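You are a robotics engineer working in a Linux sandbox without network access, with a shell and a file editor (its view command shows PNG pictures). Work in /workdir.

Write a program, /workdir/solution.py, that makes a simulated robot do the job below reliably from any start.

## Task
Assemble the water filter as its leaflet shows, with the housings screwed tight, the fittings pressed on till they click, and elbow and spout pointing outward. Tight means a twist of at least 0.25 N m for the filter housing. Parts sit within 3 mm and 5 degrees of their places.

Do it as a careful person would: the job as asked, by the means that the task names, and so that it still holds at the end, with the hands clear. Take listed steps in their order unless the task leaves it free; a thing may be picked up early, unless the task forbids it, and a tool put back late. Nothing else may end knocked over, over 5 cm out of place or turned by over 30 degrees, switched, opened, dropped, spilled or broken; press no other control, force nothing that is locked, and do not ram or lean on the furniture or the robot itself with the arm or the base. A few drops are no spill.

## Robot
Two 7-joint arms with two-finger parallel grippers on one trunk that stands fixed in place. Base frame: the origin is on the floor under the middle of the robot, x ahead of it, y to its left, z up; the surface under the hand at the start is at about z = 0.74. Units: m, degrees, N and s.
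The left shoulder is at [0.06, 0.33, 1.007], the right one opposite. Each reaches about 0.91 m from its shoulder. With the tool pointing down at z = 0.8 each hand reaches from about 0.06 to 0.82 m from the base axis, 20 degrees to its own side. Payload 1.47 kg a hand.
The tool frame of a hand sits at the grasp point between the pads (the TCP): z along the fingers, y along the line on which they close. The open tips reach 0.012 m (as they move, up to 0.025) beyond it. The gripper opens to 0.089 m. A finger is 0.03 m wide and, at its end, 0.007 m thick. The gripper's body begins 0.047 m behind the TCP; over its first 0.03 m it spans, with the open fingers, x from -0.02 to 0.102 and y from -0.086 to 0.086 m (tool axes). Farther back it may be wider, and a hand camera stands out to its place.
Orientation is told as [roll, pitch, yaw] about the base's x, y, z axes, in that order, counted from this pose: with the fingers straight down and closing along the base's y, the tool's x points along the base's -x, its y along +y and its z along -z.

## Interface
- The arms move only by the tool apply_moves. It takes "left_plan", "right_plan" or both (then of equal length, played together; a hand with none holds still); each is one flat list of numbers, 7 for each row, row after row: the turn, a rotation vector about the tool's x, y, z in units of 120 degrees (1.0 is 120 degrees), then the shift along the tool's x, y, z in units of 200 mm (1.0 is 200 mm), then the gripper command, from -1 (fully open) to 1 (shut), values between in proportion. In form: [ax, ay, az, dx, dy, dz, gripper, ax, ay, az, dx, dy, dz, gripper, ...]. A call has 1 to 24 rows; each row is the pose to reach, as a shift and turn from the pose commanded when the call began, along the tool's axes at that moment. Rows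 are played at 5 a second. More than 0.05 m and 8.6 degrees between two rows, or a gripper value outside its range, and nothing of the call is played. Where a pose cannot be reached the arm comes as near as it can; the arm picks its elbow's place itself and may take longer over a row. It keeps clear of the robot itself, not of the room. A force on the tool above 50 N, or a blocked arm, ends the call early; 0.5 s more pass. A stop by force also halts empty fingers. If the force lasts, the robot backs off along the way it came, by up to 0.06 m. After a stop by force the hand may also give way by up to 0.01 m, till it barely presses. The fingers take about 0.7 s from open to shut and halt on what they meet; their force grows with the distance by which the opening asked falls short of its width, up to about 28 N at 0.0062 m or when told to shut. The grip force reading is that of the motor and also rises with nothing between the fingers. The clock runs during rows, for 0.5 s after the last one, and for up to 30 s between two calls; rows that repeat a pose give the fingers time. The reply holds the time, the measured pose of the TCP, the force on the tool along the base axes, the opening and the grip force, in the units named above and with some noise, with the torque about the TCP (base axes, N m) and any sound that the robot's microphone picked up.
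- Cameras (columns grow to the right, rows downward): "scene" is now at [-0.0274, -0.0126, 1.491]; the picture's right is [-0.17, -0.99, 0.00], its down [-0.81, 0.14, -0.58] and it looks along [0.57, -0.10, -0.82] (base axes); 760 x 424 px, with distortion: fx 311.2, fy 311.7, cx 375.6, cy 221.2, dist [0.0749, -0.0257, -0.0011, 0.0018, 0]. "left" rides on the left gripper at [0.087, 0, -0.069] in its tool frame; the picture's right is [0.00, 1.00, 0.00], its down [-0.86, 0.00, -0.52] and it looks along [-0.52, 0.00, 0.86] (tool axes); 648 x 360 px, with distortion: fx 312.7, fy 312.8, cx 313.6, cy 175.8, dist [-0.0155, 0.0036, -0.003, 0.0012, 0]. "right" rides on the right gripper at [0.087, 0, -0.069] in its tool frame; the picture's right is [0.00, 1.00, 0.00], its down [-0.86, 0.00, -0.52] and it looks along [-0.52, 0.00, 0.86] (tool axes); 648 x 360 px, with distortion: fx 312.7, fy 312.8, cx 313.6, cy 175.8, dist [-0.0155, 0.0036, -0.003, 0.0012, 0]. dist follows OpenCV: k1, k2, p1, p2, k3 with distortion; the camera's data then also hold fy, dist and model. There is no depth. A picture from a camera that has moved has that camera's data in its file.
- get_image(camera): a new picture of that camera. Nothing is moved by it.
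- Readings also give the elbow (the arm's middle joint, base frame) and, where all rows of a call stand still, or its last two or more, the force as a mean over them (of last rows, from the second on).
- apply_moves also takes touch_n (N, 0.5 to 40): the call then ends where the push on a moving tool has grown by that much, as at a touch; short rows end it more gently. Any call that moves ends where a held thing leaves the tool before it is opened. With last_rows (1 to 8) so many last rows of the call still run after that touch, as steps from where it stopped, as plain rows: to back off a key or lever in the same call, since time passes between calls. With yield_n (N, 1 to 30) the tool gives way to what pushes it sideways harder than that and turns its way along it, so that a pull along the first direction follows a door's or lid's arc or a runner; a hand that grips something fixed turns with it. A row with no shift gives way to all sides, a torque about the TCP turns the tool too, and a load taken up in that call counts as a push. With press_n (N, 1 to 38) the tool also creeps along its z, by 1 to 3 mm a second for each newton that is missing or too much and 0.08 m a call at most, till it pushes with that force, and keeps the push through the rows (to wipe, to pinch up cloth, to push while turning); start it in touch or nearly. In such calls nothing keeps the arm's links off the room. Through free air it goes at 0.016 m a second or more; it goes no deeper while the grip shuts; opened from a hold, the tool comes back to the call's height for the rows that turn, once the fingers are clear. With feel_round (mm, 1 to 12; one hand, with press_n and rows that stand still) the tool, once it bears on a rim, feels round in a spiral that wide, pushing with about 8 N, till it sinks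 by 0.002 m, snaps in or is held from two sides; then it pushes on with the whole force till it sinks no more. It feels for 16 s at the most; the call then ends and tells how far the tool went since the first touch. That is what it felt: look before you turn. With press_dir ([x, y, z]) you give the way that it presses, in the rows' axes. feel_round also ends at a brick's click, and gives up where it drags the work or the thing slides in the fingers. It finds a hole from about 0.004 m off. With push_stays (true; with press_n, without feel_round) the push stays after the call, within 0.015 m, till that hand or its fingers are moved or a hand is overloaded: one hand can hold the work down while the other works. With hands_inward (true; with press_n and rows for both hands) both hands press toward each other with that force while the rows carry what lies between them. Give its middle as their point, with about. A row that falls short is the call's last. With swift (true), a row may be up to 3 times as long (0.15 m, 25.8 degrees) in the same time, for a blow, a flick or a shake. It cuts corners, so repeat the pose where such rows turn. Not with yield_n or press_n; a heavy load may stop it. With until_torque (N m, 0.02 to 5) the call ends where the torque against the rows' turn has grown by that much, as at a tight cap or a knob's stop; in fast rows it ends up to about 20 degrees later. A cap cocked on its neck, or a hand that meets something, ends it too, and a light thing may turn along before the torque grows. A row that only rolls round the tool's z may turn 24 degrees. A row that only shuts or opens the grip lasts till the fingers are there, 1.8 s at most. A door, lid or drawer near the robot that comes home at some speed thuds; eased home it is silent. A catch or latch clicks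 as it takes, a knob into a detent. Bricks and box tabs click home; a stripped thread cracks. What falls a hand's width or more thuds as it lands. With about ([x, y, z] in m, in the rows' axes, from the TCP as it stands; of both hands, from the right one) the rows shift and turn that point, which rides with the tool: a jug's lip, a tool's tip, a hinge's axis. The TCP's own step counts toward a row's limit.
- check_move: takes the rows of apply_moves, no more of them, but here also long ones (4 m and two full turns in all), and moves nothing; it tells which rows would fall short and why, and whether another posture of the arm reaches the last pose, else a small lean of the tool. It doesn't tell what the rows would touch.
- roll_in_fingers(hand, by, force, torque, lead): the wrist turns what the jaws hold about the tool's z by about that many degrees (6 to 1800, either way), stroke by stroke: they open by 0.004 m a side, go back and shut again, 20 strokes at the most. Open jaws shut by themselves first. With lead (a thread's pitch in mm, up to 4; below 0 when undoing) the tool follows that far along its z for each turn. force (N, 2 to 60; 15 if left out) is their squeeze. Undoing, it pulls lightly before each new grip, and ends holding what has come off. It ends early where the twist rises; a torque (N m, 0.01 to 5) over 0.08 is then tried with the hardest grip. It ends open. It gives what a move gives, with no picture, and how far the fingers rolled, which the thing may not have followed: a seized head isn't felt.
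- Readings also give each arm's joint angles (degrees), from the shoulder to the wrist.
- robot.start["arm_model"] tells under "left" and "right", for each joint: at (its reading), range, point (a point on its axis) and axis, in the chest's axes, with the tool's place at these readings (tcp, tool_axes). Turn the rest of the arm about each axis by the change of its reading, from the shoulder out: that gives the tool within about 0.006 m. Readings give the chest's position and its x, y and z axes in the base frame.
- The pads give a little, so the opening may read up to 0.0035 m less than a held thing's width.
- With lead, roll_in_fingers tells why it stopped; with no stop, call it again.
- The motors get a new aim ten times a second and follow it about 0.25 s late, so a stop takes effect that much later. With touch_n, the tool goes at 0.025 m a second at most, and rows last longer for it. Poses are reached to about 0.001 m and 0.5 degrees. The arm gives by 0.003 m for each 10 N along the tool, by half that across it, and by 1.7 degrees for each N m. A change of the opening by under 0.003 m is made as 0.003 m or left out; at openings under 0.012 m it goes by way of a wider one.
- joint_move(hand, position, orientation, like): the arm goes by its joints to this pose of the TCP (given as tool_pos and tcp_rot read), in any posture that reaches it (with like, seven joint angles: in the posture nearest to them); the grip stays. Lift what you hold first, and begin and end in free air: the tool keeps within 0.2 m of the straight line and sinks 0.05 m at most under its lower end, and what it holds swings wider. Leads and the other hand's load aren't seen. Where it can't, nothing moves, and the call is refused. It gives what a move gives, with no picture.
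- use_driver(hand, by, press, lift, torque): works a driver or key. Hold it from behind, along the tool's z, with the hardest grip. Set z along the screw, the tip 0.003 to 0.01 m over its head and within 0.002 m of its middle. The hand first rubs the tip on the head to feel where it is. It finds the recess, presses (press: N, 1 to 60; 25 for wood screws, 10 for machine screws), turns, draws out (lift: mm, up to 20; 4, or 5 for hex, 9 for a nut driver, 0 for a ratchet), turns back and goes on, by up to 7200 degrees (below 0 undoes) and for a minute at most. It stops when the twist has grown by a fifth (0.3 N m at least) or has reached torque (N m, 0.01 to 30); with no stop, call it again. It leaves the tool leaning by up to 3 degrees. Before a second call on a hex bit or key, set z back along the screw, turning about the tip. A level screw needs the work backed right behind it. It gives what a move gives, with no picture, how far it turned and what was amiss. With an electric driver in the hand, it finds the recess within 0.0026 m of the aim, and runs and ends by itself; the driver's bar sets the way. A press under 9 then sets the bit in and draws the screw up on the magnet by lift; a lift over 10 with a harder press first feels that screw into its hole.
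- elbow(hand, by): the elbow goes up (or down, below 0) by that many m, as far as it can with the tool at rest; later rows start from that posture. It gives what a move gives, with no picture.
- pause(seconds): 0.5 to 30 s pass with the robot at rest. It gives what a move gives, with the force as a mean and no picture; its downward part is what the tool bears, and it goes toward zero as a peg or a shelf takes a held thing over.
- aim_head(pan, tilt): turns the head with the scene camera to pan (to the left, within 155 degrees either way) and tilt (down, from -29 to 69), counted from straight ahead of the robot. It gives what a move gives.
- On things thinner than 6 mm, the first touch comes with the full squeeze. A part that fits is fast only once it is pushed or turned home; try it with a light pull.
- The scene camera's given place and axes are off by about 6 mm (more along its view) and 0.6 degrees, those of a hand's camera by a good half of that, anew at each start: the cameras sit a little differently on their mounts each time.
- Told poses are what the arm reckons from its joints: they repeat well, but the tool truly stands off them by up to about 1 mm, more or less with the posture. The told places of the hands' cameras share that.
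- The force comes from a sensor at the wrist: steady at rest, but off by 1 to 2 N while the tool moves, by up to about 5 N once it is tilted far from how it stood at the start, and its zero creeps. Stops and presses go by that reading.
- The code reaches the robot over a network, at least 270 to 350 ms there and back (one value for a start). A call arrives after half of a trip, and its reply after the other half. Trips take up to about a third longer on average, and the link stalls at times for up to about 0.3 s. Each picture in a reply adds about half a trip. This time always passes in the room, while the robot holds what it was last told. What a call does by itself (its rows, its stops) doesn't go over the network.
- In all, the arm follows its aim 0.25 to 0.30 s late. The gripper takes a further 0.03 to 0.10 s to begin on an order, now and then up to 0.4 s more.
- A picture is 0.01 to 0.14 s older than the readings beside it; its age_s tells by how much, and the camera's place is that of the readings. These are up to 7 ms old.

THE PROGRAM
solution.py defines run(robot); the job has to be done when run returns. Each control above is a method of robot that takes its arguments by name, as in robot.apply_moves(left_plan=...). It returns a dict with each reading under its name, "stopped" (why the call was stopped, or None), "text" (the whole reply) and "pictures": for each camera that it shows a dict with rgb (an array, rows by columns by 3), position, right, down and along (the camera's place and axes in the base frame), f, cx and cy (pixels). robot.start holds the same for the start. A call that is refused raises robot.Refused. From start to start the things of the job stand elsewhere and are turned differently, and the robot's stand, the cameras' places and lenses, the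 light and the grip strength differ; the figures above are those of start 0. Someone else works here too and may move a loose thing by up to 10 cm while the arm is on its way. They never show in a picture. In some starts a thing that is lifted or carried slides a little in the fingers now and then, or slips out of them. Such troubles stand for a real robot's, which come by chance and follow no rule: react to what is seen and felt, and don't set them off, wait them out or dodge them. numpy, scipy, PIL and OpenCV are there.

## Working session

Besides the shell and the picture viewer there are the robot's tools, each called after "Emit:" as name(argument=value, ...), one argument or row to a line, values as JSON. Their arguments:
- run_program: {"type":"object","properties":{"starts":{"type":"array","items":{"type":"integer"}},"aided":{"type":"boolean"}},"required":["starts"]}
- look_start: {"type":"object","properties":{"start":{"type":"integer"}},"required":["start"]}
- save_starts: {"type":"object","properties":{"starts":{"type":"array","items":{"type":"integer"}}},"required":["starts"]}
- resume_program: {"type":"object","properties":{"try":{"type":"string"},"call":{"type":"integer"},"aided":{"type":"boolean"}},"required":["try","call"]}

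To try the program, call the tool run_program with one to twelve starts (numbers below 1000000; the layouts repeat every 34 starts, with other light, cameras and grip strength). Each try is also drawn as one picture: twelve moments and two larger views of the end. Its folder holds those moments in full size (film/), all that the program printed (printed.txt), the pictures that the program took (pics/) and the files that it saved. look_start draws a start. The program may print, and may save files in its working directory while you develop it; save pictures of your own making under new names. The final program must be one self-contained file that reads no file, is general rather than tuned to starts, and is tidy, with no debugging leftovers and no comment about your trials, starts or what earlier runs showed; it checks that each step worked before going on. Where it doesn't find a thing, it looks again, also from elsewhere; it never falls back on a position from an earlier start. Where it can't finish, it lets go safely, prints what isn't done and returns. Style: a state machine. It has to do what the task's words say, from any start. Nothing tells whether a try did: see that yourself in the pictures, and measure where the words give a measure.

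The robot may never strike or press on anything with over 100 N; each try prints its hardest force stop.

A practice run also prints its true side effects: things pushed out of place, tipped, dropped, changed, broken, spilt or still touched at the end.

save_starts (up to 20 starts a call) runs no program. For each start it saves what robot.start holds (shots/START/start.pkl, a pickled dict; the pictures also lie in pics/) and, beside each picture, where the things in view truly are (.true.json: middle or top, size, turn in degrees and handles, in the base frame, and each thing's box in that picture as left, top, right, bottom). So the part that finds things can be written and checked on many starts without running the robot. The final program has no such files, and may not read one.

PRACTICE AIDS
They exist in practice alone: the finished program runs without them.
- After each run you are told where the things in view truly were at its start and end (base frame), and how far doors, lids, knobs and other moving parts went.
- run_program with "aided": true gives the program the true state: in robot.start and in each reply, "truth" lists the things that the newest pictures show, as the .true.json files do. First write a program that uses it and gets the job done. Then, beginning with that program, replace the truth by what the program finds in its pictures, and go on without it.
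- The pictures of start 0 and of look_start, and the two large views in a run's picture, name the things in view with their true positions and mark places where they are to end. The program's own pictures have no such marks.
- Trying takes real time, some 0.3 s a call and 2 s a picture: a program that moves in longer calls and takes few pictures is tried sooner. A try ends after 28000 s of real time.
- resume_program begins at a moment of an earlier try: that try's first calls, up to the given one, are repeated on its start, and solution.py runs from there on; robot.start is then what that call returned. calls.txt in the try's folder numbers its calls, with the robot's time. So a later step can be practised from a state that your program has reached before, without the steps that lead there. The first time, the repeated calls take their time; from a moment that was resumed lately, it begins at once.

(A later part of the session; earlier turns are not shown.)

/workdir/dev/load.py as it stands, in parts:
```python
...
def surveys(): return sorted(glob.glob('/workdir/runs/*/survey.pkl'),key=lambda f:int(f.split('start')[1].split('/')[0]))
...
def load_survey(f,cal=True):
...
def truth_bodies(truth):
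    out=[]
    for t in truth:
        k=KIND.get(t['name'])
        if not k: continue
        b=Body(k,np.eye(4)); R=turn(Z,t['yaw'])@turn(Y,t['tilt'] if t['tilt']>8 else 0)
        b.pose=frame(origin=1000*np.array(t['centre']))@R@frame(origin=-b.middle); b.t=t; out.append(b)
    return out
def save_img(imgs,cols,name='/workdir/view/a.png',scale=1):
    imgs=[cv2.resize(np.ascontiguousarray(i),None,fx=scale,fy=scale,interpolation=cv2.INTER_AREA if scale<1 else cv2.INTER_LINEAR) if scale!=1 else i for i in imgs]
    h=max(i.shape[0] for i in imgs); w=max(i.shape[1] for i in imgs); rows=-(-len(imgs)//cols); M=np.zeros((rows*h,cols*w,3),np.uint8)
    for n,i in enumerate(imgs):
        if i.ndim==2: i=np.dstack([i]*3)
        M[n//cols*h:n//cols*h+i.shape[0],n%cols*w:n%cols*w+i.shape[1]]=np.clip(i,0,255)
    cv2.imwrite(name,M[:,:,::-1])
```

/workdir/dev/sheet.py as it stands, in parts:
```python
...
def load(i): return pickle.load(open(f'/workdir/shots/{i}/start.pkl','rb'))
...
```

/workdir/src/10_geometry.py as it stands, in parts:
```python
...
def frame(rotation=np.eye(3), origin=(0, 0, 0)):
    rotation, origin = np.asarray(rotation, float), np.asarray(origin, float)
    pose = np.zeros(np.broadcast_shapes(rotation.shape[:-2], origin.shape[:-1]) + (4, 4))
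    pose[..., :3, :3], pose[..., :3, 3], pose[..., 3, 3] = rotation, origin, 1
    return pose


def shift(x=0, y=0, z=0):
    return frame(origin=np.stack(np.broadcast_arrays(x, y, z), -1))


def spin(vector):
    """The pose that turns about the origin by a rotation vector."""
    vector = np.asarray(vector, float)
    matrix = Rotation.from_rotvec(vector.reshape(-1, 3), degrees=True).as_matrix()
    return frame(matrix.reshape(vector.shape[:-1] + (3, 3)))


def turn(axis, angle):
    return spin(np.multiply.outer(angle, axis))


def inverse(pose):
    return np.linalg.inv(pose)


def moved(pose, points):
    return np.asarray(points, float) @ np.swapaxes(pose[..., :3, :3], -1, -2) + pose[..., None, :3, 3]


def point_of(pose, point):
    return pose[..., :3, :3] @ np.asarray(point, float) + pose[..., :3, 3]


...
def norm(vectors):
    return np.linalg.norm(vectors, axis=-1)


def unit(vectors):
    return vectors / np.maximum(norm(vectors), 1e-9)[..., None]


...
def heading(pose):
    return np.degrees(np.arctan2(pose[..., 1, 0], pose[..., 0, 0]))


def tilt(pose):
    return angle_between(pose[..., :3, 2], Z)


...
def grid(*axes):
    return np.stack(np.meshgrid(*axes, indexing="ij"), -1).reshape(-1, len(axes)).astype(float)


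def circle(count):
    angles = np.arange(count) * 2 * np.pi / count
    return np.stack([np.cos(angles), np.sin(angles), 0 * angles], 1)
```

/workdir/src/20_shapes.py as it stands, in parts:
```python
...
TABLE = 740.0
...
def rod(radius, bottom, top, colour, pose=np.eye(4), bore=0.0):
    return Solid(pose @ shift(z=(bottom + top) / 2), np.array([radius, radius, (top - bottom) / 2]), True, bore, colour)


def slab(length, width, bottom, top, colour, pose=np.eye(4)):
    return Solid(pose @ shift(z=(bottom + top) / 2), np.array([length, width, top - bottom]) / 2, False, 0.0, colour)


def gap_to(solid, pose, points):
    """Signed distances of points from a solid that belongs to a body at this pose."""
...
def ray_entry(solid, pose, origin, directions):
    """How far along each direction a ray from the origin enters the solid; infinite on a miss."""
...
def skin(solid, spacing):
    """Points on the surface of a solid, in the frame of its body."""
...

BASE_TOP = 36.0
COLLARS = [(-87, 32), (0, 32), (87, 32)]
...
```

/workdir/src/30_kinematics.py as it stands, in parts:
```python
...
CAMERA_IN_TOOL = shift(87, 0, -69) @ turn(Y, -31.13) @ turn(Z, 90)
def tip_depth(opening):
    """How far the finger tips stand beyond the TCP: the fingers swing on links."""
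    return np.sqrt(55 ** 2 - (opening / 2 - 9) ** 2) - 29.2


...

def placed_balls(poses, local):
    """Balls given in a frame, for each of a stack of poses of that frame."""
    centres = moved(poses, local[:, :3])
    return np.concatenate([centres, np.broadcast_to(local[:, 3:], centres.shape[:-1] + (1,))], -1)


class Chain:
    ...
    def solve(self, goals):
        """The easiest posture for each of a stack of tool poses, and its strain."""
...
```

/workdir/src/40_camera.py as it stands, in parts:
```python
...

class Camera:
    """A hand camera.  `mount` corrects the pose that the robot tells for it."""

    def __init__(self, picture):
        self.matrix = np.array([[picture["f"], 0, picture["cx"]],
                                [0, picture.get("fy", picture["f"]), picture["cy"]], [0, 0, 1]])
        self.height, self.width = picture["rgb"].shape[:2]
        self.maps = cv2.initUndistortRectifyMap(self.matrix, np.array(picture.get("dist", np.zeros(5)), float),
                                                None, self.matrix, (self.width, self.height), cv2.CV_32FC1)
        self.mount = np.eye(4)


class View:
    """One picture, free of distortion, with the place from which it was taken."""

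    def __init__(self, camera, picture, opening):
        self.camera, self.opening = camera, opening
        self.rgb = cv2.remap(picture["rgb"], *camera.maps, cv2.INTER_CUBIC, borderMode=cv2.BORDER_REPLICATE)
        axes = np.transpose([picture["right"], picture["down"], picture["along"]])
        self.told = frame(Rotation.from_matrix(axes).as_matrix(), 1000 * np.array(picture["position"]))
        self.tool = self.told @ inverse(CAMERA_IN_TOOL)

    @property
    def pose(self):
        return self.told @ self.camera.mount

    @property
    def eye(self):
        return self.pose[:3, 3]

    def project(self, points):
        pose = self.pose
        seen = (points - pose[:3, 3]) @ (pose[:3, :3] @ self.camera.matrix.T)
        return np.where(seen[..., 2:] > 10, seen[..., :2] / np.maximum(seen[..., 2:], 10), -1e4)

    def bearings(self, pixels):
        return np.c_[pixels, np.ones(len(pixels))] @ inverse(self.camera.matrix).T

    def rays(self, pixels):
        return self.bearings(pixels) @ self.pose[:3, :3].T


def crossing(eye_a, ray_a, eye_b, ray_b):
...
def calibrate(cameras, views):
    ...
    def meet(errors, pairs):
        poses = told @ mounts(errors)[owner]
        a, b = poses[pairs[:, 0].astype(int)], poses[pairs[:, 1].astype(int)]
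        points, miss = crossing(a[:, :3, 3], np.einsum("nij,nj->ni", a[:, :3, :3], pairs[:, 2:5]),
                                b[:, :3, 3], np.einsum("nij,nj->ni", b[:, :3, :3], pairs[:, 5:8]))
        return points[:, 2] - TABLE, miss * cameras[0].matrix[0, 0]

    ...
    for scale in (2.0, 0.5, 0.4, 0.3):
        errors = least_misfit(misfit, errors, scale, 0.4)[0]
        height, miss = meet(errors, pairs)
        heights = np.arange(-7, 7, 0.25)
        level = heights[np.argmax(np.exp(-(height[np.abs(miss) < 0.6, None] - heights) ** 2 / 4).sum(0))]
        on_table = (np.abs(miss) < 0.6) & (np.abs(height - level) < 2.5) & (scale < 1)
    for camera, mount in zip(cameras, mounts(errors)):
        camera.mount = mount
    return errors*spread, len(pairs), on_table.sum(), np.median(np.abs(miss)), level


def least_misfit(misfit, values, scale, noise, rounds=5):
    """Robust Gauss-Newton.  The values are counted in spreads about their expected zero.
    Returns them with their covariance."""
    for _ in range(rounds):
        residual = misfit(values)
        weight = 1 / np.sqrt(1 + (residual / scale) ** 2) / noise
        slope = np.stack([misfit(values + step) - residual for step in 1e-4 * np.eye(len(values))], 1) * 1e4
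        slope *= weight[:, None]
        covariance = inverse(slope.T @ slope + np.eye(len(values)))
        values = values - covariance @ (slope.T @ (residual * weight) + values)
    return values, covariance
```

View /workdir/view/a.png

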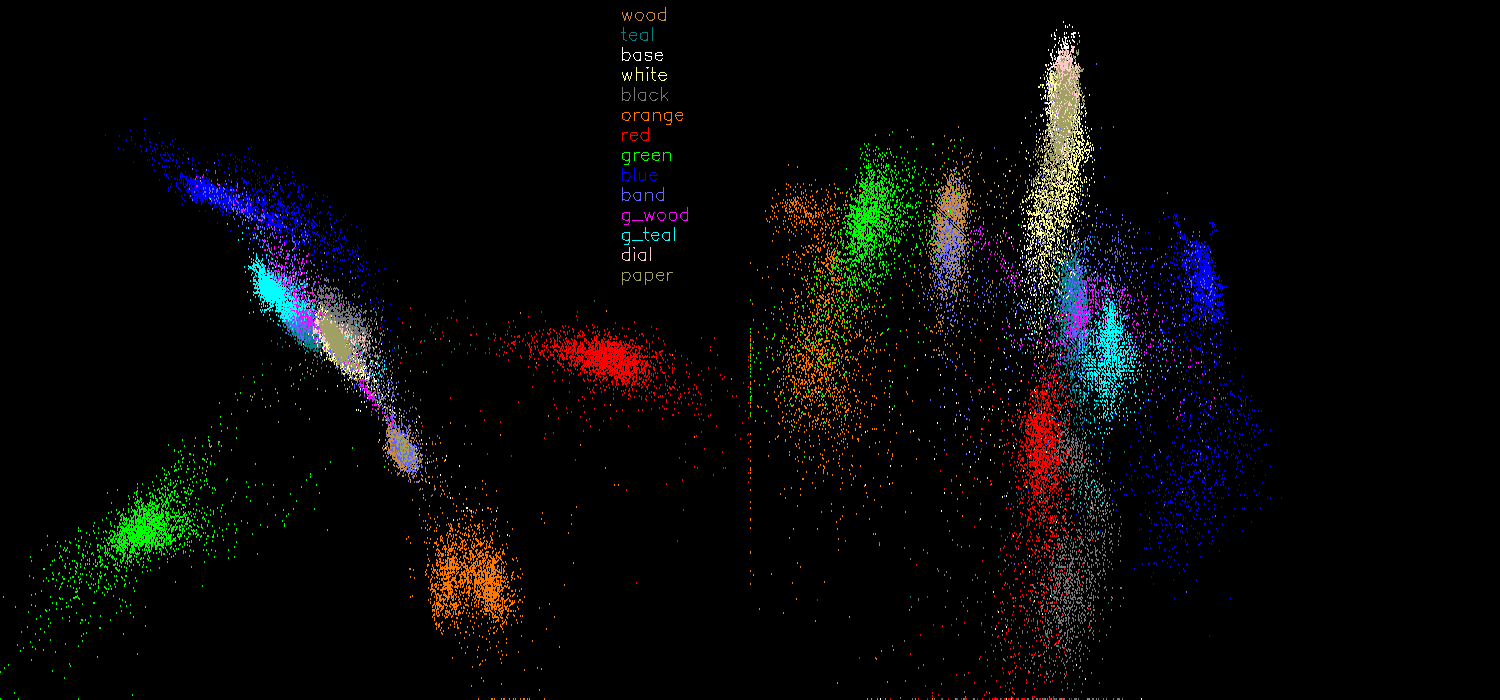

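```bash
cd /workdir/src && python3 - <<'EOF'
s=open('20_shapes.py').read()
a=s.index('BASE_TOP = 36.0')
s=s[:a]+'''def outline(solid, eye, spacing):
    """Points and directions of the edges that a solid may show to an eye, in its body's frame."""
    def steps(half):
        count = max(1, min(40, int(2 * half / spacing)))
        return ((np.arange(count) + 0.5) / count * 2 - 1) * half

    eye, pieces = point_of(inverse(solid.pose), eye), []
    if solid.is_round:
        radius, height = solid.half[0], solid.half[2]
        if height > 1:
            aside = np.degrees(np.arccos(min(1, radius / max(norm(eye[:2]), 1e-6))))
            for angle in np.degrees(np.arctan2(eye[1], eye[0])) + np.array([-aside, aside]):
                pieces.append((moved(turn(Z, angle), grid([radius], [0], steps(height))), Z))
        for r, z in itertools.product({radius, solid.bore} - {0}, (-height, height)):
            ring = circle(int(np.clip(2 * np.pi * r / spacing, 6, 60)))
            pieces.append((ring * r + z * Z, np.cross(Z, ring)))
    else:
        for axis in range(3):
            spans = [steps(half) if i == axis else (-half, half) for i, half in enumerate(solid.half)]
            pieces.append((grid(*spans), np.eye(3)[axis]))
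    points = np.vstack([points for points, _ in pieces])
    ways = np.vstack([np.broadcast_to(way, points.shape) for points, way in pieces])
    return moved(solid.pose, points), ways @ solid.pose[:3, :3].T


BASE_TOP = 36.0
COLLARS = [(-87, 32), (0, 32), (87, 32)]
STUDS = {"elbow": (-105, -50), "gauge": (-40, -50), "knob": (35, -50), "spout": (105, -50)}
STUD_HEIGHT = 14.0
SPOUT_HOLDER = shift(-10, -70, 8)
SPOUT_BEND = [rod(6, -6, 6, "chrome", shift(35, 0, 135) @ turn(Y, angle) @ shift(-35)) for angle in range(9, 180, 18)]

SHAPES = {
    "ring": [rod(28, 0, 5, "red", bore=23.7)],
    "sediment": [rod(18.8, 0, 100, "white")],
    "carbon": [rod(18.8, 0, 100, "black")],
    "resin": [rod(18.8, 0, 100, "orange")],
    "plug": [rod(18, 12, 16, "green"), rod(4.7, 0, 12, "green"), rod(8, 16, 30, "green")],
    "housing": [rod(28, 94, 118, "blue"), rod(25, 0, 94, "glass"), rod(25, 118, 124, "glass")],
    "gauge": [rod(16, 33.8, 34, "white"), rod(17, 20, 33.8, "chrome"), rod(8, 0, 20, "chrome")],
    "knob": [rod(14, 0, 24, "blue")],
    "elbow": [rod(10, 0, 32, "grey"), rod(7.5, 6, 34, "grey", shift(z=23) @ turn(Y, 90))],
    "spout": [rod(6, 30, 135, "chrome"), rod(10, 0, 30, "chrome"), *SPOUT_BEND, rod(6, 121, 135, "chrome", shift(70))],
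    "base": [slab(280, 150, 0, BASE_TOP, "white"),
             *[rod(22.7, BASE_TOP, BASE_TOP + 20, "white", shift(*at), bore=20) for at in COLLARS],
             *[rod(5, BASE_TOP, BASE_TOP + 26, "white", shift(*at)) for at in COLLARS],
             *[rod(radius, BASE_TOP, BASE_TOP + STUD_HEIGHT, "chrome", shift(*at))
               for radius, at in zip((4.5, 3.5, 4, 5), STUDS.values())]],
    "ring board": [slab(270, 240, 0, 8, "teal"), slab(34, 182, 8, 22, "teal", shift(-5)),
                   *[slab(7, 60, 8, 16, "teal", shift(x, y)) for x in (-104, -76) for y in (-87, 0, 87)]],
    "spout board": [slab(270, 240, 0, 8, "teal"), rod(13, 0, 26, "teal", SPOUT_HOLDER, bore=10),
                    *[rod(4, 8, 20, "teal", shift(-95, y)) for y in (-70, 0, 70)]],
    "leaflet": [slab(3, 430, 0, 318, "paper", turn(Y, 33.5))],
}
FURNISHINGS = ("leaflet", "base", "ring board", "spout board")


class Body:
    """A thing in the robot's model of the table."""

    def __init__(self, kind, pose, solids=None):
        self.kind, self.pose = kind, pose
        self.solids = solids or SHAPES[kind]
        self.skin = np.vstack([skin(solid, 6 if max(solid.half) < 100 else 25) for solid in self.solids])
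        self.middle = (self.skin.min(0) + self.skin.max(0)) / 2
        self.reach = norm(self.skin - self.middle).max()

    @property
    def centre(self):
        return point_of(self.pose, self.middle)

    @property
    def bottom(self):
        return moved(self.pose, self.skin)[:, 2].min()

    def gap(self, points):
        return np.min([gap_to(solid, self.pose, points) for solid in self.solids], 0)

    def hides(self, eye, points):
        """Which of the points the body hides from an eye."""
        rays, hidden = unit(points - eye), np.zeros(len(points), bool)
        near = norm(np.cross(rays, self.centre - eye)) < self.reach + 3
        if near.any():
            entry = np.min([ray_entry(solid._replace(half=solid.half - 0.1, bore=solid.bore and solid.bore + 0.1),
                                      self.pose, eye, rays[near]) for solid in self.solids], 0)
            hidden[near] = entry < norm(points[near] - eye) - 0.3
        return hidden
'''
open('20_shapes.py','w').write(s)
s=open('30_kinematics.py').read()
s=s.replace('''def placed_balls(''','''def finger_body(tool, opening):
    """The fingers as they stand in their own camera's way, drawn a little too large."""
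    tip = tip_depth(opening)
    return Body("fingers", tool, [slab(33, thick, tip - back, tip - front, "black", shift(y=side * (opening + thick) / 2))
                                  for thick, back, front in ((9, 17, -1.5), (12, 38, 15), (21, 75, 37)) for side in (-1, 1)])


def placed_balls(''')
open('30_kinematics.py','w').write(s)
s=open('40_camera.py').read()
s=s.replace('''    return errors*spread, len(pairs), on_table.sum(), np.median(np.abs(miss)), level
''','')
s=s.replace('''class Camera:''','''# Each colour as log(R/G), log(B/G) and log(G), counted from the table's wood: mean, then spread.
COLOURS = {
    "wood": ((0.0, 0.0, -0.03), (0.04, 0.05, 0.2)),
    "teal": ((-0.39, 0.49, -0.4), (0.035, 0.035, 0.2)),
    "white": ((-0.27, 0.44, 0.3), (0.035, 0.05, 0.25)),
    "black": ((-0.21, 0.48, -1.4), (0.07, 0.08, 0.25)),
    "grey": ((-0.27, 0.47, -0.4), (0.04, 0.06, 0.25)),
    "orange": ((0.29, -0.52, -0.45), (0.09, 0.12, 0.3)),
    "red": ((0.8, 0.36, -1.0), (0.17, 0.08, 0.3)),
    "green": ((-1.02, -0.33, -0.08), (0.16, 0.12, 0.25)),
    "blue": ((-0.62, 0.98, -0.45), (0.15, 0.11, 0.35)),
    "glass on teal": ((-0.51, 0.66, -0.5), (0.06, 0.07, 0.2)),
    "glass on wood": ((-0.33, 0.5, -0.35), (0.1, 0.15, 0.2)),
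}


class Camera:''')
s=s.replace('''        self.mount = np.eye(4)


class View''','''        self.mount = np.eye(4)
        self.wood = None


class View''')
s=s.replace('''        self.tool = self.told @ inverse(CAMERA_IN_TOOL)
''','''        self.tool = self.told @ inverse(CAMERA_IN_TOOL)
        self.fingers = finger_body(self.tool, opening)
        self.smooth = cv2.GaussianBlur(np.sqrt(self.rgb.astype(np.float32) + 8), (0, 0), 0.6)
        self.likeness = {}

    def tints(self):
        red, green, blue = np.moveaxis(2 * np.log(self.smooth), -1, 0)
        return np.dstack([red - green, blue - green, green])

    def weigh_colours(self):
        """Works out the log-likelihood of each colour at each pixel.  The exposure differs from
        picture to picture, so it is taken from the wood or the boards in view."""
        tints, gains = self.tints() - self.camera.wood, []
        for name in ("wood", "teal"):
            offsets = tints[::3, ::3].reshape(-1, 3) - COLOURS[name][0]
            gains.append(offsets[(norm(offsets[:, :2]) < 0.08) & (np.abs(offsets[:, 2]) < 0.6)])
        gains = np.vstack([gains[0], gains[1][::4], np.zeros((100, 3))])
        tints -= np.median(gains, 0).astype(np.float32)
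        for name, (mean, spread) in COLOURS.items():
            distance = np.sum(((tints - np.float32(mean)) / np.float32(spread)) ** 2, -1)
            self.likeness[name] = (-5.5 * np.log1p(distance / 8) - np.sum(np.log(spread))).astype(np.float16)
''')
s=s.replace('''    def bearings(self, pixels):''','''    def shows(self, pixels, border=2):
        return ((pixels > border) & (pixels < np.array([self.camera.width, self.camera.height]) - 1 - border)).all(-1)

    def look_up(self, picture, pixels):
        """A map's values at the nearest pixels; those outside the picture get its border's."""
        column = np.clip(pixels[..., 0] + 0.5, 0, self.camera.width - 1).astype(int)
        return picture[np.clip(pixels[..., 1] + 0.5, 0, self.camera.height - 1).astype(int), column]

    def paint(self, picture, points, value, grow=0):
        """Fills the convex outline of some points."""
        depth = (points - self.eye) @ self.pose[:3, 2]
        if (depth > 20).sum() > 2:
            hull = cv2.convexHull(np.clip(self.project(points[depth > 20]), -9000, 9000).astype(np.float32))
            cv2.fillConvexPoly(picture, np.int32(hull * 16), value, shift=4)
            if grow:
                cv2.polylines(picture, [np.int32(hull * 16)], True, value, 2 * grow, shift=4)

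    def bearings(self, pixels):''')
s=s.replace('''def least_misfit(''','''def find_wood(camera, views):
    """Takes the warmest large patch of colour under the camera for the table's wood."""
    floor = grid(np.arange(420, 800, 6), np.arange(-500, 500, 6), [TABLE])
    tints = np.vstack([view.look_up(view.tints(), view.project(floor))[view.shows(view.project(floor))]
                       for view in views if view.camera is camera])
    warmth = tints[:, 0] - tints[:, 1]
    camera.wood = np.median(tints[np.abs(warmth - np.percentile(warmth, 85)) < 0.15], 0)


def least_misfit(''')
open('40_camera.py','w').write(s)
EOF
cat > 50_sight.py <<'EOF'


# --------------------------------------------------------------------------------------------
# Finding things: a search over coloured regions, then a fit to the edges
# --------------------------------------------------------------------------------------------

PAINTS = ["elsewhere", "wood", "teal", "paper", "chrome", "glass", "white", "black", "grey", "orange", "red", "green", "blue"]
REST_TILTS = {"ring": (0,), "plug": (0, 42, 126, 180), "gauge": (0, 66, 90, 180), "knob": (0, 90, 180)}
FLAT = np.array([1, 1, 0, 0, 0, 1.0])
FREE = np.ones(6)


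def nudged(poses, steps, pivots):
    """Poses shifted and turned about pivots by steps of (x, y, z, rotation vector)."""
    return frame(origin=pivots + steps[..., :3]) @ spin(steps[..., 3:]) @ frame(origin=-pivots) @ poses


def find_table(views):
    """The near right and far left corners of the wooden top."""
    xs, ys = np.arange(100, 1400, 5), np.arange(-1100, 1000, 5)
    floor, votes = grid(xs, ys, [TABLE]), 0
    for view in views:
        pixels = view.project(floor)
        wood = view.likeness["wood"] > np.maximum(np.max([view.likeness[name] for name in COLOURS if name != "wood"], 0), 1)
        seen = view.shows(pixels) & ~view.fingers.hides(view.eye, floor) & (norm(floor - view.eye) < 1000)
        votes = votes + seen * np.where(view.look_up(wood, pixels), 1, -0.7)
    wood = ndimage.binary_opening(votes.reshape(len(xs), len(ys)) > 0.9, iterations=2)
    patches, _ = ndimage.label(ndimage.binary_dilation(wood, iterations=2))
    wood &= patches == np.argmax(np.bincount(patches[wood]))
    rows, columns = np.flatnonzero(wood.sum(1) > 12), np.flatnonzero(wood.sum(0) > 12)
    return np.array([[xs[rows[0]], ys[columns[0]]], [xs[rows[-1]], ys[columns[-1]]]], float)


class Evidence:
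    """How strongly the pixels of a view speak for each colour, beyond what known things explain."""

    def __init__(self, view, table, bodies):
        self.view, self.maps = view, {}
        self.expected = np.zeros(view.rgb.shape[:2], np.uint8)
        self.cover, self.blind = np.zeros_like(self.expected), np.zeros_like(self.expected)
        view.paint(self.expected, grid(np.linspace(*table[:, 0], 30), np.linspace(*table[:, 1], 30), [TABLE]), 1)
        for body in sorted(bodies, key=lambda body: (body.kind not in FURNISHINGS, -norm(body.centre - view.eye))):
            for solid in sorted(body.solids, key=lambda solid: solid.colour != "glass"):
                points = moved(body.pose, skin(solid, max(solid.half[0] / 3, max(solid.half) / 8)))
                view.paint(self.expected, points, PAINTS.index(solid.colour), 0 if solid.colour == "teal" else 2)
                if solid.colour != "teal":
                    view.paint(self.cover, points, 1)
                if body.kind == "ring":
                    self.blind[self.expected == PAINTS.index("red")] = 0
        for solid in view.fingers.solids:
            view.paint(self.blind, moved(view.tool, skin(solid, 10)), 1, 3)

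    def likeness(self, colour):
        known = self.view.likeness
        if colour == "glass":
            return np.maximum(known["glass on teal"], known["glass on wood"]).astype(np.float32)
        return known["white" if colour == "paper" else colour].astype(np.float32)

    def background(self):
        """The log-likelihood of each pixel if it shows what is expected there."""
        if "background" not in self.maps:
            anything = np.max(list(self.view.likeness.values()), 0).astype(np.float32)
            loose = {"elsewhere": 0.3, "paper": 1.5, "chrome": 0, "glass": 0}
            layers = [anything - loose[name] if name in loose else self.likeness(name) for name in PAINTS]
            for name in ("paper", "white"):
                layers[PAINTS.index(name)] = np.maximum(self.likeness("white"), anything - 1.5)
            self.maps["background"] = np.take_along_axis(np.array(layers), self.expected[None], 0)[0]
        return self.maps["background"]

    def of(self, colour):
        """A map from -1 (this colour is not here) to 1 (it is here, and nothing known explains it)."""
        if colour not in self.maps:
            if colour == "chrome":
                odds = np.where((self.expected == 0) | (self.cover > 0), 0, np.clip(3 - self.background(), -1, 2))
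            else:
                rivals = [likeness for name, likeness in self.view.likeness.items() if not name.startswith(colour[:5])
                          and (colour, name) != ("paper", "white")]
                odds = self.likeness(colour) - np.maximum(self.background(), np.max(rivals, 0) - np.float32(2.5))
            odds = np.clip(odds / 2.5, np.where(self.cover, -0.2, -0.5 if colour == "paper" else -1), 1)
            odds = cv2.GaussianBlur(np.where(self.blind, 0, odds).astype(np.float32), (0, 0), 0.8)
            odds[[0, -1]], odds[:, [0, -1]] = 0, 0
            self.maps[colour] = odds
        return self.maps[colour]


def probes(body, count):
    """Points spread over the outside of a body, by colour."""
    spread = {}
    for solid in body.solids:
        points = skin(solid, body.reach / 14)
        spread.setdefault(solid.colour, []).append(points[body.gap(moved(body.pose, points)) > -0.05])
    spread = {colour: np.vstack(points) for colour, points in spread.items()}
    total = sum(np.sqrt(len(points)) for points in spread.values())
    return {colour: points[np.random.default_rng(0).permutation(len(points))[:int(count * np.sqrt(len(points)) / total)]]
            for colour, points in spread.items()}


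def region_score(points, poses, evidence):
    """For each pose, the mean evidence under the probe points, summed over the views."""
    score = np.zeros(len(poses))
    for colour, local in points.items():
        placed = moved(poses, local).astype(np.float32)
        for item in evidence:
            score += item.view.look_up(item.of(colour), item.view.project(placed)).sum(1)
    return score / sum(map(len, points.values()))


def coloured_spots(colour, evidence, table, heights, rng):
    """Points in space at which several views see a colour."""
    spots = []
    for item in evidence:
        pixels = np.argwhere(item.of(colour) > 0.45)[:, ::-1]
        if len(pixels):
            rays = item.view.rays(pixels[rng.integers(len(pixels), size=min(len(pixels), 300))])
            rays = rays[rays[:, 2] < -0.1]
            spots.append(item.view.eye + rays[:, None] * ((heights - item.view.eye[2]) / rays[:, 2:])[..., None])
    if not spots:
        return np.zeros((0, 3))
    spots = np.concatenate(spots)
    votes = sum(item.view.look_up(item.of(colour), item.view.project(spots)) for item in evidence)
    votes[((spots[..., :2] < table[0] - 30) | (spots[..., :2] > table[1] + 30)).any(-1)] = 0
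    best = np.argmax(votes + rng.uniform(0, 0.3, votes.shape), 1)
    spots, votes = spots[np.arange(len(spots)), best], votes[np.arange(len(spots)), best]
    return spots[votes > max(1.1, 0.25 * votes.max(initial=0))]


def guesses(body, spots, rng, count=2500):
    """Random poses of a body that put its first solid on one of the spots."""
    rotation = turn(Z, rng.uniform(0, 360, count))
    if body.kind not in FURNISHINGS:
        resting = rng.choice(REST_TILTS.get(body.kind, (0, 90, 90)), count)
        lean = np.where(rng.random(count) < 0.8, resting, np.degrees(np.arccos(rng.uniform(-1, 1, count))))
        rotation = rotation @ turn(Y, lean) @ turn(Z, rng.uniform(0, 360, count))
    anchors = rng.choice(skin(body.solids[0], body.reach / 10), count)
    origins = rng.choice(spots, count) - np.einsum("nij,nj->ni", rotation[:, :3, :3], anchors)
    if body.kind in FURNISHINGS:
        origins[:, 2] = TABLE
    return frame(rotation[:, :3, :3], origins)


def distinct(body, poses, scores, count, apart):
    """The best of some poses that differ from each other in place or bearing."""
    marks = moved(poses, body.middle + body.reach * np.array([Z, -Z, X if body.kind in SIDED else 0 * X]))
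    chosen, left = [], np.argsort(-scores)
    while len(left) and len(chosen) < count:
        chosen.append(left[0])
        left = left[norm(marks[left] - marks[left[0]]).max(1) > apart]
    return poses[chosen], scores[chosen]


SIDED = ("elbow", "spout", *FURNISHINGS)


def climb(body, poses, evidence, rng, start=0.25, rounds=14, tries=24):
    """Lets each pose wander toward better agreement with the coloured regions."""
    points = probes(body, 90)
    scale = (FLAT if body.kind in FURNISHINGS else FREE) * np.repeat([body.reach, 57], 3)
    for size in np.geomspace(start, 0.012, rounds):
        steps = rng.normal(size=(len(poses), tries, 6)) * scale * size * (rng.random((len(poses), tries, 6)) < 0.6)
        steps[:, 0] = 0
        trials = nudged(poses[:, None], steps, point_of(poses, body.middle)[:, None])
        lowest = moved(trials, np.vstack(list(points.values())))[..., 2].min(-1) - TABLE
        scores = region_score(points, trials.reshape(-1, 4, 4), evidence).reshape(lowest.shape)
        scores -= 0.1 * np.maximum(-1 - lowest, 0) + 0.005 * np.maximum(lowest - 16, 0)
        poses, scores = trials[np.arange(len(poses)), scores.argmax(1)], scores.max(1)
    return poses, scores


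def edge_profiles(body, view, others, span):
    """The visible outline points of a body, their normals in the picture, and the strength of
    the edges found along these normals, in steps of half a pixel."""
    eye = point_of(inverse(body.pose), view.eye)
    pieces = [outline(solid, eye, 4 * norm(body.centre - view.eye) / view.camera.matrix[0, 0]) for solid in body.solids]
    local, ways = (np.vstack(part) for part in zip(*pieces))
    points = moved(body.pose, local)
    pixels = view.project(points)
    along = view.project(moved(body.pose, local + ways)) - pixels
    keep = view.shows(pixels, 4) & (norm(along) > 0.1) & (points[:, 2] > TABLE - 1)
    for other in (body, view.fingers, *others):
        keep[keep] = ~other.hides(view.eye, points[keep])
    if not keep.any():
        return None
    along, pixels = unit(along[keep]), pixels[keep]
    normals = along[:, ::-1] * (1, -1)
    line = pixels[:, None] + normals[:, None] * np.arange(-span - 1, span + 1.1, 0.5)[:, None]
    tones = sum(cv2.remap(view.smooth, (line + aside * along[:, None]).astype(np.float32), None, cv2.INTER_LINEAR,
                          borderMode=cv2.BORDER_REPLICATE) for aside in (-1.2, 0, 1.2)) / 3
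    return local[keep], pixels, normals, norm(tones[:, 3:-1] - tones[:, 1:-3])


def fit_edges(body, views, others, spread, axes=np.eye(3), spans=(5, 3, 2)):
    """Moves a body, by about `spread` along and about `axes`, until its outline lies on the edges
    in the views.  Returns the share of the outline that found an edge."""
    start, pivot, rng = body.pose, body.centre, np.random.default_rng(0)
    values, support = np.zeros(6), 0.0

    def pose_at(values):
        return nudged(start, ((values * spread).reshape(values.shape[:-1] + (2, 3)) @ axes.T).reshape(values.shape), pivot)

    for span in spans:
        strengths, slopes = [], []
        for view in views:
            found = edge_profiles(body, view, others, span)
            if found:
                local, pixels, normals, strength = found
                shifted = view.project(moved(pose_at(values + 0.01 * np.eye(6)), local))
                slopes.append(np.sum((shifted - pixels) * normals, -1).T / 0.01)
                strengths.append(strength)
        if not strengths:
            return 0.0
        strength, slope = np.vstack(strengths), np.vstack(slopes)
        rows, step = np.arange(len(slope)), np.zeros(6)
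        if span > 3:
            merit = np.pad(strength / (strength + 0.5), ((0, 0), (1, 1)), constant_values=0.2)
            for size in np.geomspace(1, 0.04, 10):
                trials = step + size * rng.normal(size=(300, 6)) * (np.arange(300) > 0)[:, None]
                columns = np.clip(np.rint(2 * (trials @ slope.T + span)) + 1, 0, merit.shape[1] - 1).astype(int)
                step = trials[np.argmax(merit[rows, columns].mean(1) - 0.002 * np.sum((values + trials) ** 2, 1))]
        offsets = np.arange(-span, span + 0.1, 0.5)
        peaks = (strength[:, 1:-1] >= strength[:, :-2]) & (strength[:, 1:-1] > strength[:, 2:])
        nearness = np.exp(-((offsets[1:-1] - (slope @ step)[:, None]) / 1.6) ** 2)
        column = np.argmax(peaks * strength[:, 1:-1] * nearness, 1) + 1
        before, top, after = (strength[rows, column + i] for i in (-1, 0, 1))
        target = offsets[column] + np.clip(0.25 * (after - before) / np.maximum(2 * top - before - after, 1e-6), -0.5, 0.5)
        trust = peaks[rows, column - 1] * top ** 2 / (top ** 2 + 0.35 ** 2)
        for _ in range(4):
            weight = trust / (1 + ((slope @ step - target) / 0.6) ** 2) * min(1, 150 / len(rows))
            step = np.linalg.solve(slope.T @ (slope * weight[:, None]) + np.eye(6), slope.T @ (weight * target) - values)
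        values = values + step
        body.pose, support = pose_at(values), np.mean(trust * (np.abs(slope @ step - target) < 0.9))
    return support


def area_score(body, evidence):
    """The evidence inside a body's outline as a share of the outline's area, for each view."""
    shares = []
    for item in evidence:
        view, solids = item.view, body.solids
        drawn = np.zeros_like(item.expected)
        for solid in sorted(solids, key=lambda s: (s.colour != "glass", -norm(point_of(body.pose @ s.pose, 0 * Z) - view.eye))):
            view.paint(drawn, moved(body.pose, skin(solid, max(solid.half[0] / 4, max(solid.half) / 8))), PAINTS.index(solid.colour))
            if solid.bore and len(solids) == 1:
                view.paint(drawn, moved(body.pose @ solid.pose, circle(24) * solid.bore), 0)
        total = sum(item.of(colour)[drawn == PAINTS.index(colour)].sum() for colour in {solid.colour for solid in solids})
        shares.append(total / (view.camera.matrix[0, 0] * body.reach / norm(body.centre - view.eye)) ** 2)
    return np.array(shares)


def search(kind, views, table, known, count=1):
    """The likeliest bodies of a kind in the views, apart from the known ones, with their scores."""
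    rng, body = np.random.default_rng(len(views)), Body(kind, np.eye(4))
    evidence = [Evidence(view, table, known) for view in views]
    heights = TABLE + (np.arange(2, 140, 3) if kind not in FURNISHINGS else np.unique(body.skin[:, 2].round(-1) + 4))
    spots = coloured_spots(body.solids[0].colour, evidence, table, heights, rng)
    if len(spots) == 0:
        return []
    poses = guesses(body, spots, rng)
    poses, _ = distinct(body, poses, region_score(probes(body, 40), poses, evidence), 24 + 12 * count, 0.5 * body.reach)
    poses, scores = climb(body, poses, evidence, rng)
    found = []
    while len(found) < count and len(poses):
        here = norm(point_of(poses, body.middle) - point_of(poses[np.argmax(scores)], body.middle)) < 0.75 * body.reach
        rivals = []
        for pose in distinct(body, poses[here], scores[here], 4, 0.3 * body.reach)[0]:
            rival = Body(kind, pose)
            support = fit_edges(rival, views, known, (FLAT if kind in FURNISHINGS else FREE) * (3, 3, 3, 6, 6, 6))
            rivals.append((area_score(rival, evidence).sum() * (0.5 + support), support, rival))
        best = max(rivals, key=lambda rival: rival[0])
        found.append((best[2], scores[here].max(), best[1],[(round(r[0],2),round(r[1],2)) for r in rivals]))
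        poses, scores = poses[~here], scores[~here]
    return found
EOF
cd /workdir && cat >> dev/load.py <<'EOF'
def prep(f):
    s,cams,views=load_survey(f)
    for c in cams.values(): find_wood(c,views)
    for v in views: v.weigh_colours()
    return s,cams,views
def draw(view,bodies,img=None,sc=1):
    img=cv2.resize(view.rgb,None,fx=sc,fy=sc,interpolation=cv2.INTER_CUBIC) if img is None else img
    for b in bodies:
        eye=point_of(inverse(b.pose),view.eye)
        P=moved(b.pose,np.vstack([outline(s,eye,3)[0] for s in b.solids]))
        keep=~b.hides(view.eye,P)&~view.fingers.hides(view.eye,P)
        for u in (view.project(P[keep])+0.5)*sc-0.5:
            if abs(u).max()<5000: cv2.circle(img,(int(round(u[0])),int(round(u[1]))),1 if sc>2 else 0,(255,0,255),-1)
    return img
EOF
cat > dev/t1.py <<'EOF'
exec(open('/workdir/dev/load.py').read())
f=surveys()[int(sys.argv[1])]
t=time.time(); s,cams,views=prep(f); print(time.time()-t)
table=find_table(views); print(table,time.time()-t)
known=[]; T=truth_bodies(s['truth'])
for kind,n in (('leaflet',1),('ring board',2),('base',1),('ring',3),('plug',3),('resin',1),('housing',3),('knob',1),('sediment',1),('carbon',1),('gauge',1),('spout',1),('elbow',1)):
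    t=time.time(); F=search(kind,views,table,known,n)
    for b,sc,sup,riv in F:
        tt=[x for x in T if x.kind==kind]; err=''
        if tt: x=min(tt,key=lambda x:norm(x.centre-b.centre)); err=(b.centre-x.centre,x.t['yaw'],x.t['tilt'])
        print(kind,b.centre,round(heading(b.pose),1),round(tilt(b.pose),1),'sc %.1f sup %.2f'%(sc,sup),*err,[(float(a),float(b)) for a,b in riv],'%.1fs'%(time.time()-t))
        known.append(b)
save_img([draw(v,known) for v in views],3,scale=1)
EOF
python3 dev/t1.py 4
```

```text
1.635524034500122
[[ 400. -610.]
 [1190.  620.]] 2.6066670417785645
leaflet [779.7  -8.1 872.6] -57.9 0.0 sc 2.9 sup 0.20 [(1.76, 0.25), (1.53, 0.18000000715255737), (2.62, 0.20000000298023224), (1.81, 0.15000000596046448)] 1.3s
ring board [ 597.3 -279.1  751. ] -0.8 0.0 sc 3.4 sup 0.15 [(3.16, 0.2199999988079071), (3.41, 0.15000000596046448), (3.61, 0.15000000596046448), (2.35, 0.10999999940395355)] 2.9s
ring board [587.  304.7 751. ] -180.0 0.0 sc 3.3 sup 0.21 [(2.05, 0.18000000715255737), (2.02, 0.1899999976158142), (0.44, 0.15000000596046448), (2.27, 0.20999999344348907)] 2.9s
base [637.   20.6 771. ] -89.8 0.0 sc 3.3 sup 0.52 [-0.  -0.4  0. ] -90.0 0 [(8.0, 0.5199999809265137), (5.59, 0.2199999988079071), (3.4, 0.20999999344348907), (3.57, 0.2199999988079071)] 2.0s
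ring [519.9 216.8 758.9] 168.4 179.5 sc 7.6 sup 0.83 [-0.1 -1.2  0.9] -90.0 0 [(12.28, 0.8299999833106995), (12.35, 0.8299999833106995), (11.8, 0.7900000214576721), (8.84, 0.6800000071525574)] 1.9s
ring [519.8 303.7 758.8] 123.0 179.2 sc 6.1 sup 0.84 [-0.2 -1.3  0.8] -90.0 0 [(9.55, 0.8299999833106995), (9.59, 0.8399999737739563), (6.4, 0.6399999856948853), (3.89, 0.5099999904632568)] 1.9s
ring [519.8 390.1 758.7] -170.7 179.0 sc 5.1 sup 0.83 [-0.2 -1.9  0.7] -90.0 0 [(8.49, 0.8299999833106995), (8.44, 0.8199999928474426), (6.83, 0.75), (5.49, 0.6600000262260437)] 1.9s
plug [573.9 377.7 761. ] 46.3 40.3 sc 5.2 sup 0.78 [-0.1 -2.3 -1. ] 98.0 40 [(21.06, 0.7799999713897705), (16.85, 0.6299999952316284), (14.23, 0.5199999809265137), (13.84, 0.5299999713897705)] 2.4s
plug [687.4 368.3 761.8] -1.5 3.5 sc 4.7 sup 0.76 [-0.6 -1.7 -1.2] -8.0 0 [(10.69, 0.38999998569488525), (15.03, 0.5600000023841858), (19.58, 0.7599999904632568), (14.57, 0.5099999904632568)] 2.4s
plug [524.3 464.3 751.7] 10.7 23.0 sc 3.9 sup 0.59 [ 0.3 -1.7 -3.3] 104.0 0 [(7.75, 0.4099999964237213), (12.85, 0.5899999737739563), (9.88, 0.4399999976158142), (7.65, 0.4099999964237213)] 2.4s
resin [444.4 425.4 788.4] 11.9 179.8 sc 2.7 sup 0.93 [ 0.4 -1.6 -1.6] 159.0 0 [(5.71, 0.9300000071525574), (5.7, 0.9200000166893005), (2.95, 0.4000000059604645), (1.8, 0.3400000035762787)] 1.2s
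housing [ 591.7 -203.7  774.8] 26.5 87.4 sc 3.5 sup 0.51 [-0.3 -1.7 -1.2] -56.0 90 [(7.85, 0.5099999904632568), (7.17, 0.44999998807907104), (5.64, 0.3400000035762787), (1.74, 0.20000000298023224)] 2.2s
housing [ 694.6 -284.2  807.4] 177.5 1.8 sc 1.4 sup 0.54 [ 0.6  0.8 -2.6] -95.0 0 [(0.69, 0.5400000214576721)] 2.2s
housing [ 651.1 -470.9  766.8] 172.8 89.8 sc 1.4 sup 0.57 [ 0.1 -3.9 -1.2] -96.0 90 [(3.91, 0.5699999928474426), (0.3, 0.23000000417232513), (1.28, 0.3100000023841858), (-2.29, 0.18000000715255737)] 2.2s
knob [504.  -91.2 751.6] 71.7 178.5 sc 4.6 sup 0.86 [ 0.  -0.2 -0.4] -158.0 0 [(16.48, 0.4099999964237213), (24.06, 0.8600000143051147), (15.5, 0.4099999964237213), (23.82, 0.8500000238418579)] 1.3s
sediment [674.5 284.4 796.7] -114.9 0.2 sc 5.8 sup 0.94 [-0.5 -1.6 -1.3] -126.0 0 [(12.74, 0.9399999976158142), (12.74, 0.9399999976158142), (2.31, 0.1599999964237213)] 1.4s
carbon [798.5 163.5 786.9] 132.2 133.5 sc 3.6 sup 0.92 [-0.5 -1.5 -0.1] 115.0 46 [(13.1, 0.9200000166893005), (13.08, 0.9100000262260437), (8.44, 0.4699999988079071), (9.26, 0.5799999833106995)] 1.4s
gauge [ 503.6 -242.5  765.1] 142.1 0.5 sc 4.4 sup 0.80 [-0.4  0.5  0.1] 78.0 0 [(13.02, 0.7900000214576721), (13.03, 0.800000011920929), (5.38, 0.33000001311302185), (6.67, 0.38999998569488525)] 1.7s
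spout [481.1 280.6 771.8] -11.8 96.1 sc 5.0 sup 0.24 [(1.33, 0.1899999976158142), (1.36, 0.23999999463558197), (1.31, 0.25), (1.12, 0.17000000178813934)] 2.4s
elbow [514.3 389.  760.9] 117.2 115.7 sc 4.1 sup 0.39 [-300.7  802.    11.9] 167.0 90 [(4.95, 0.4099999964237213), (5.56, 0.38999998569488525), (4.69, 0.36000001430511475), (5.12, 0.3499999940395355)] 1.6s
```

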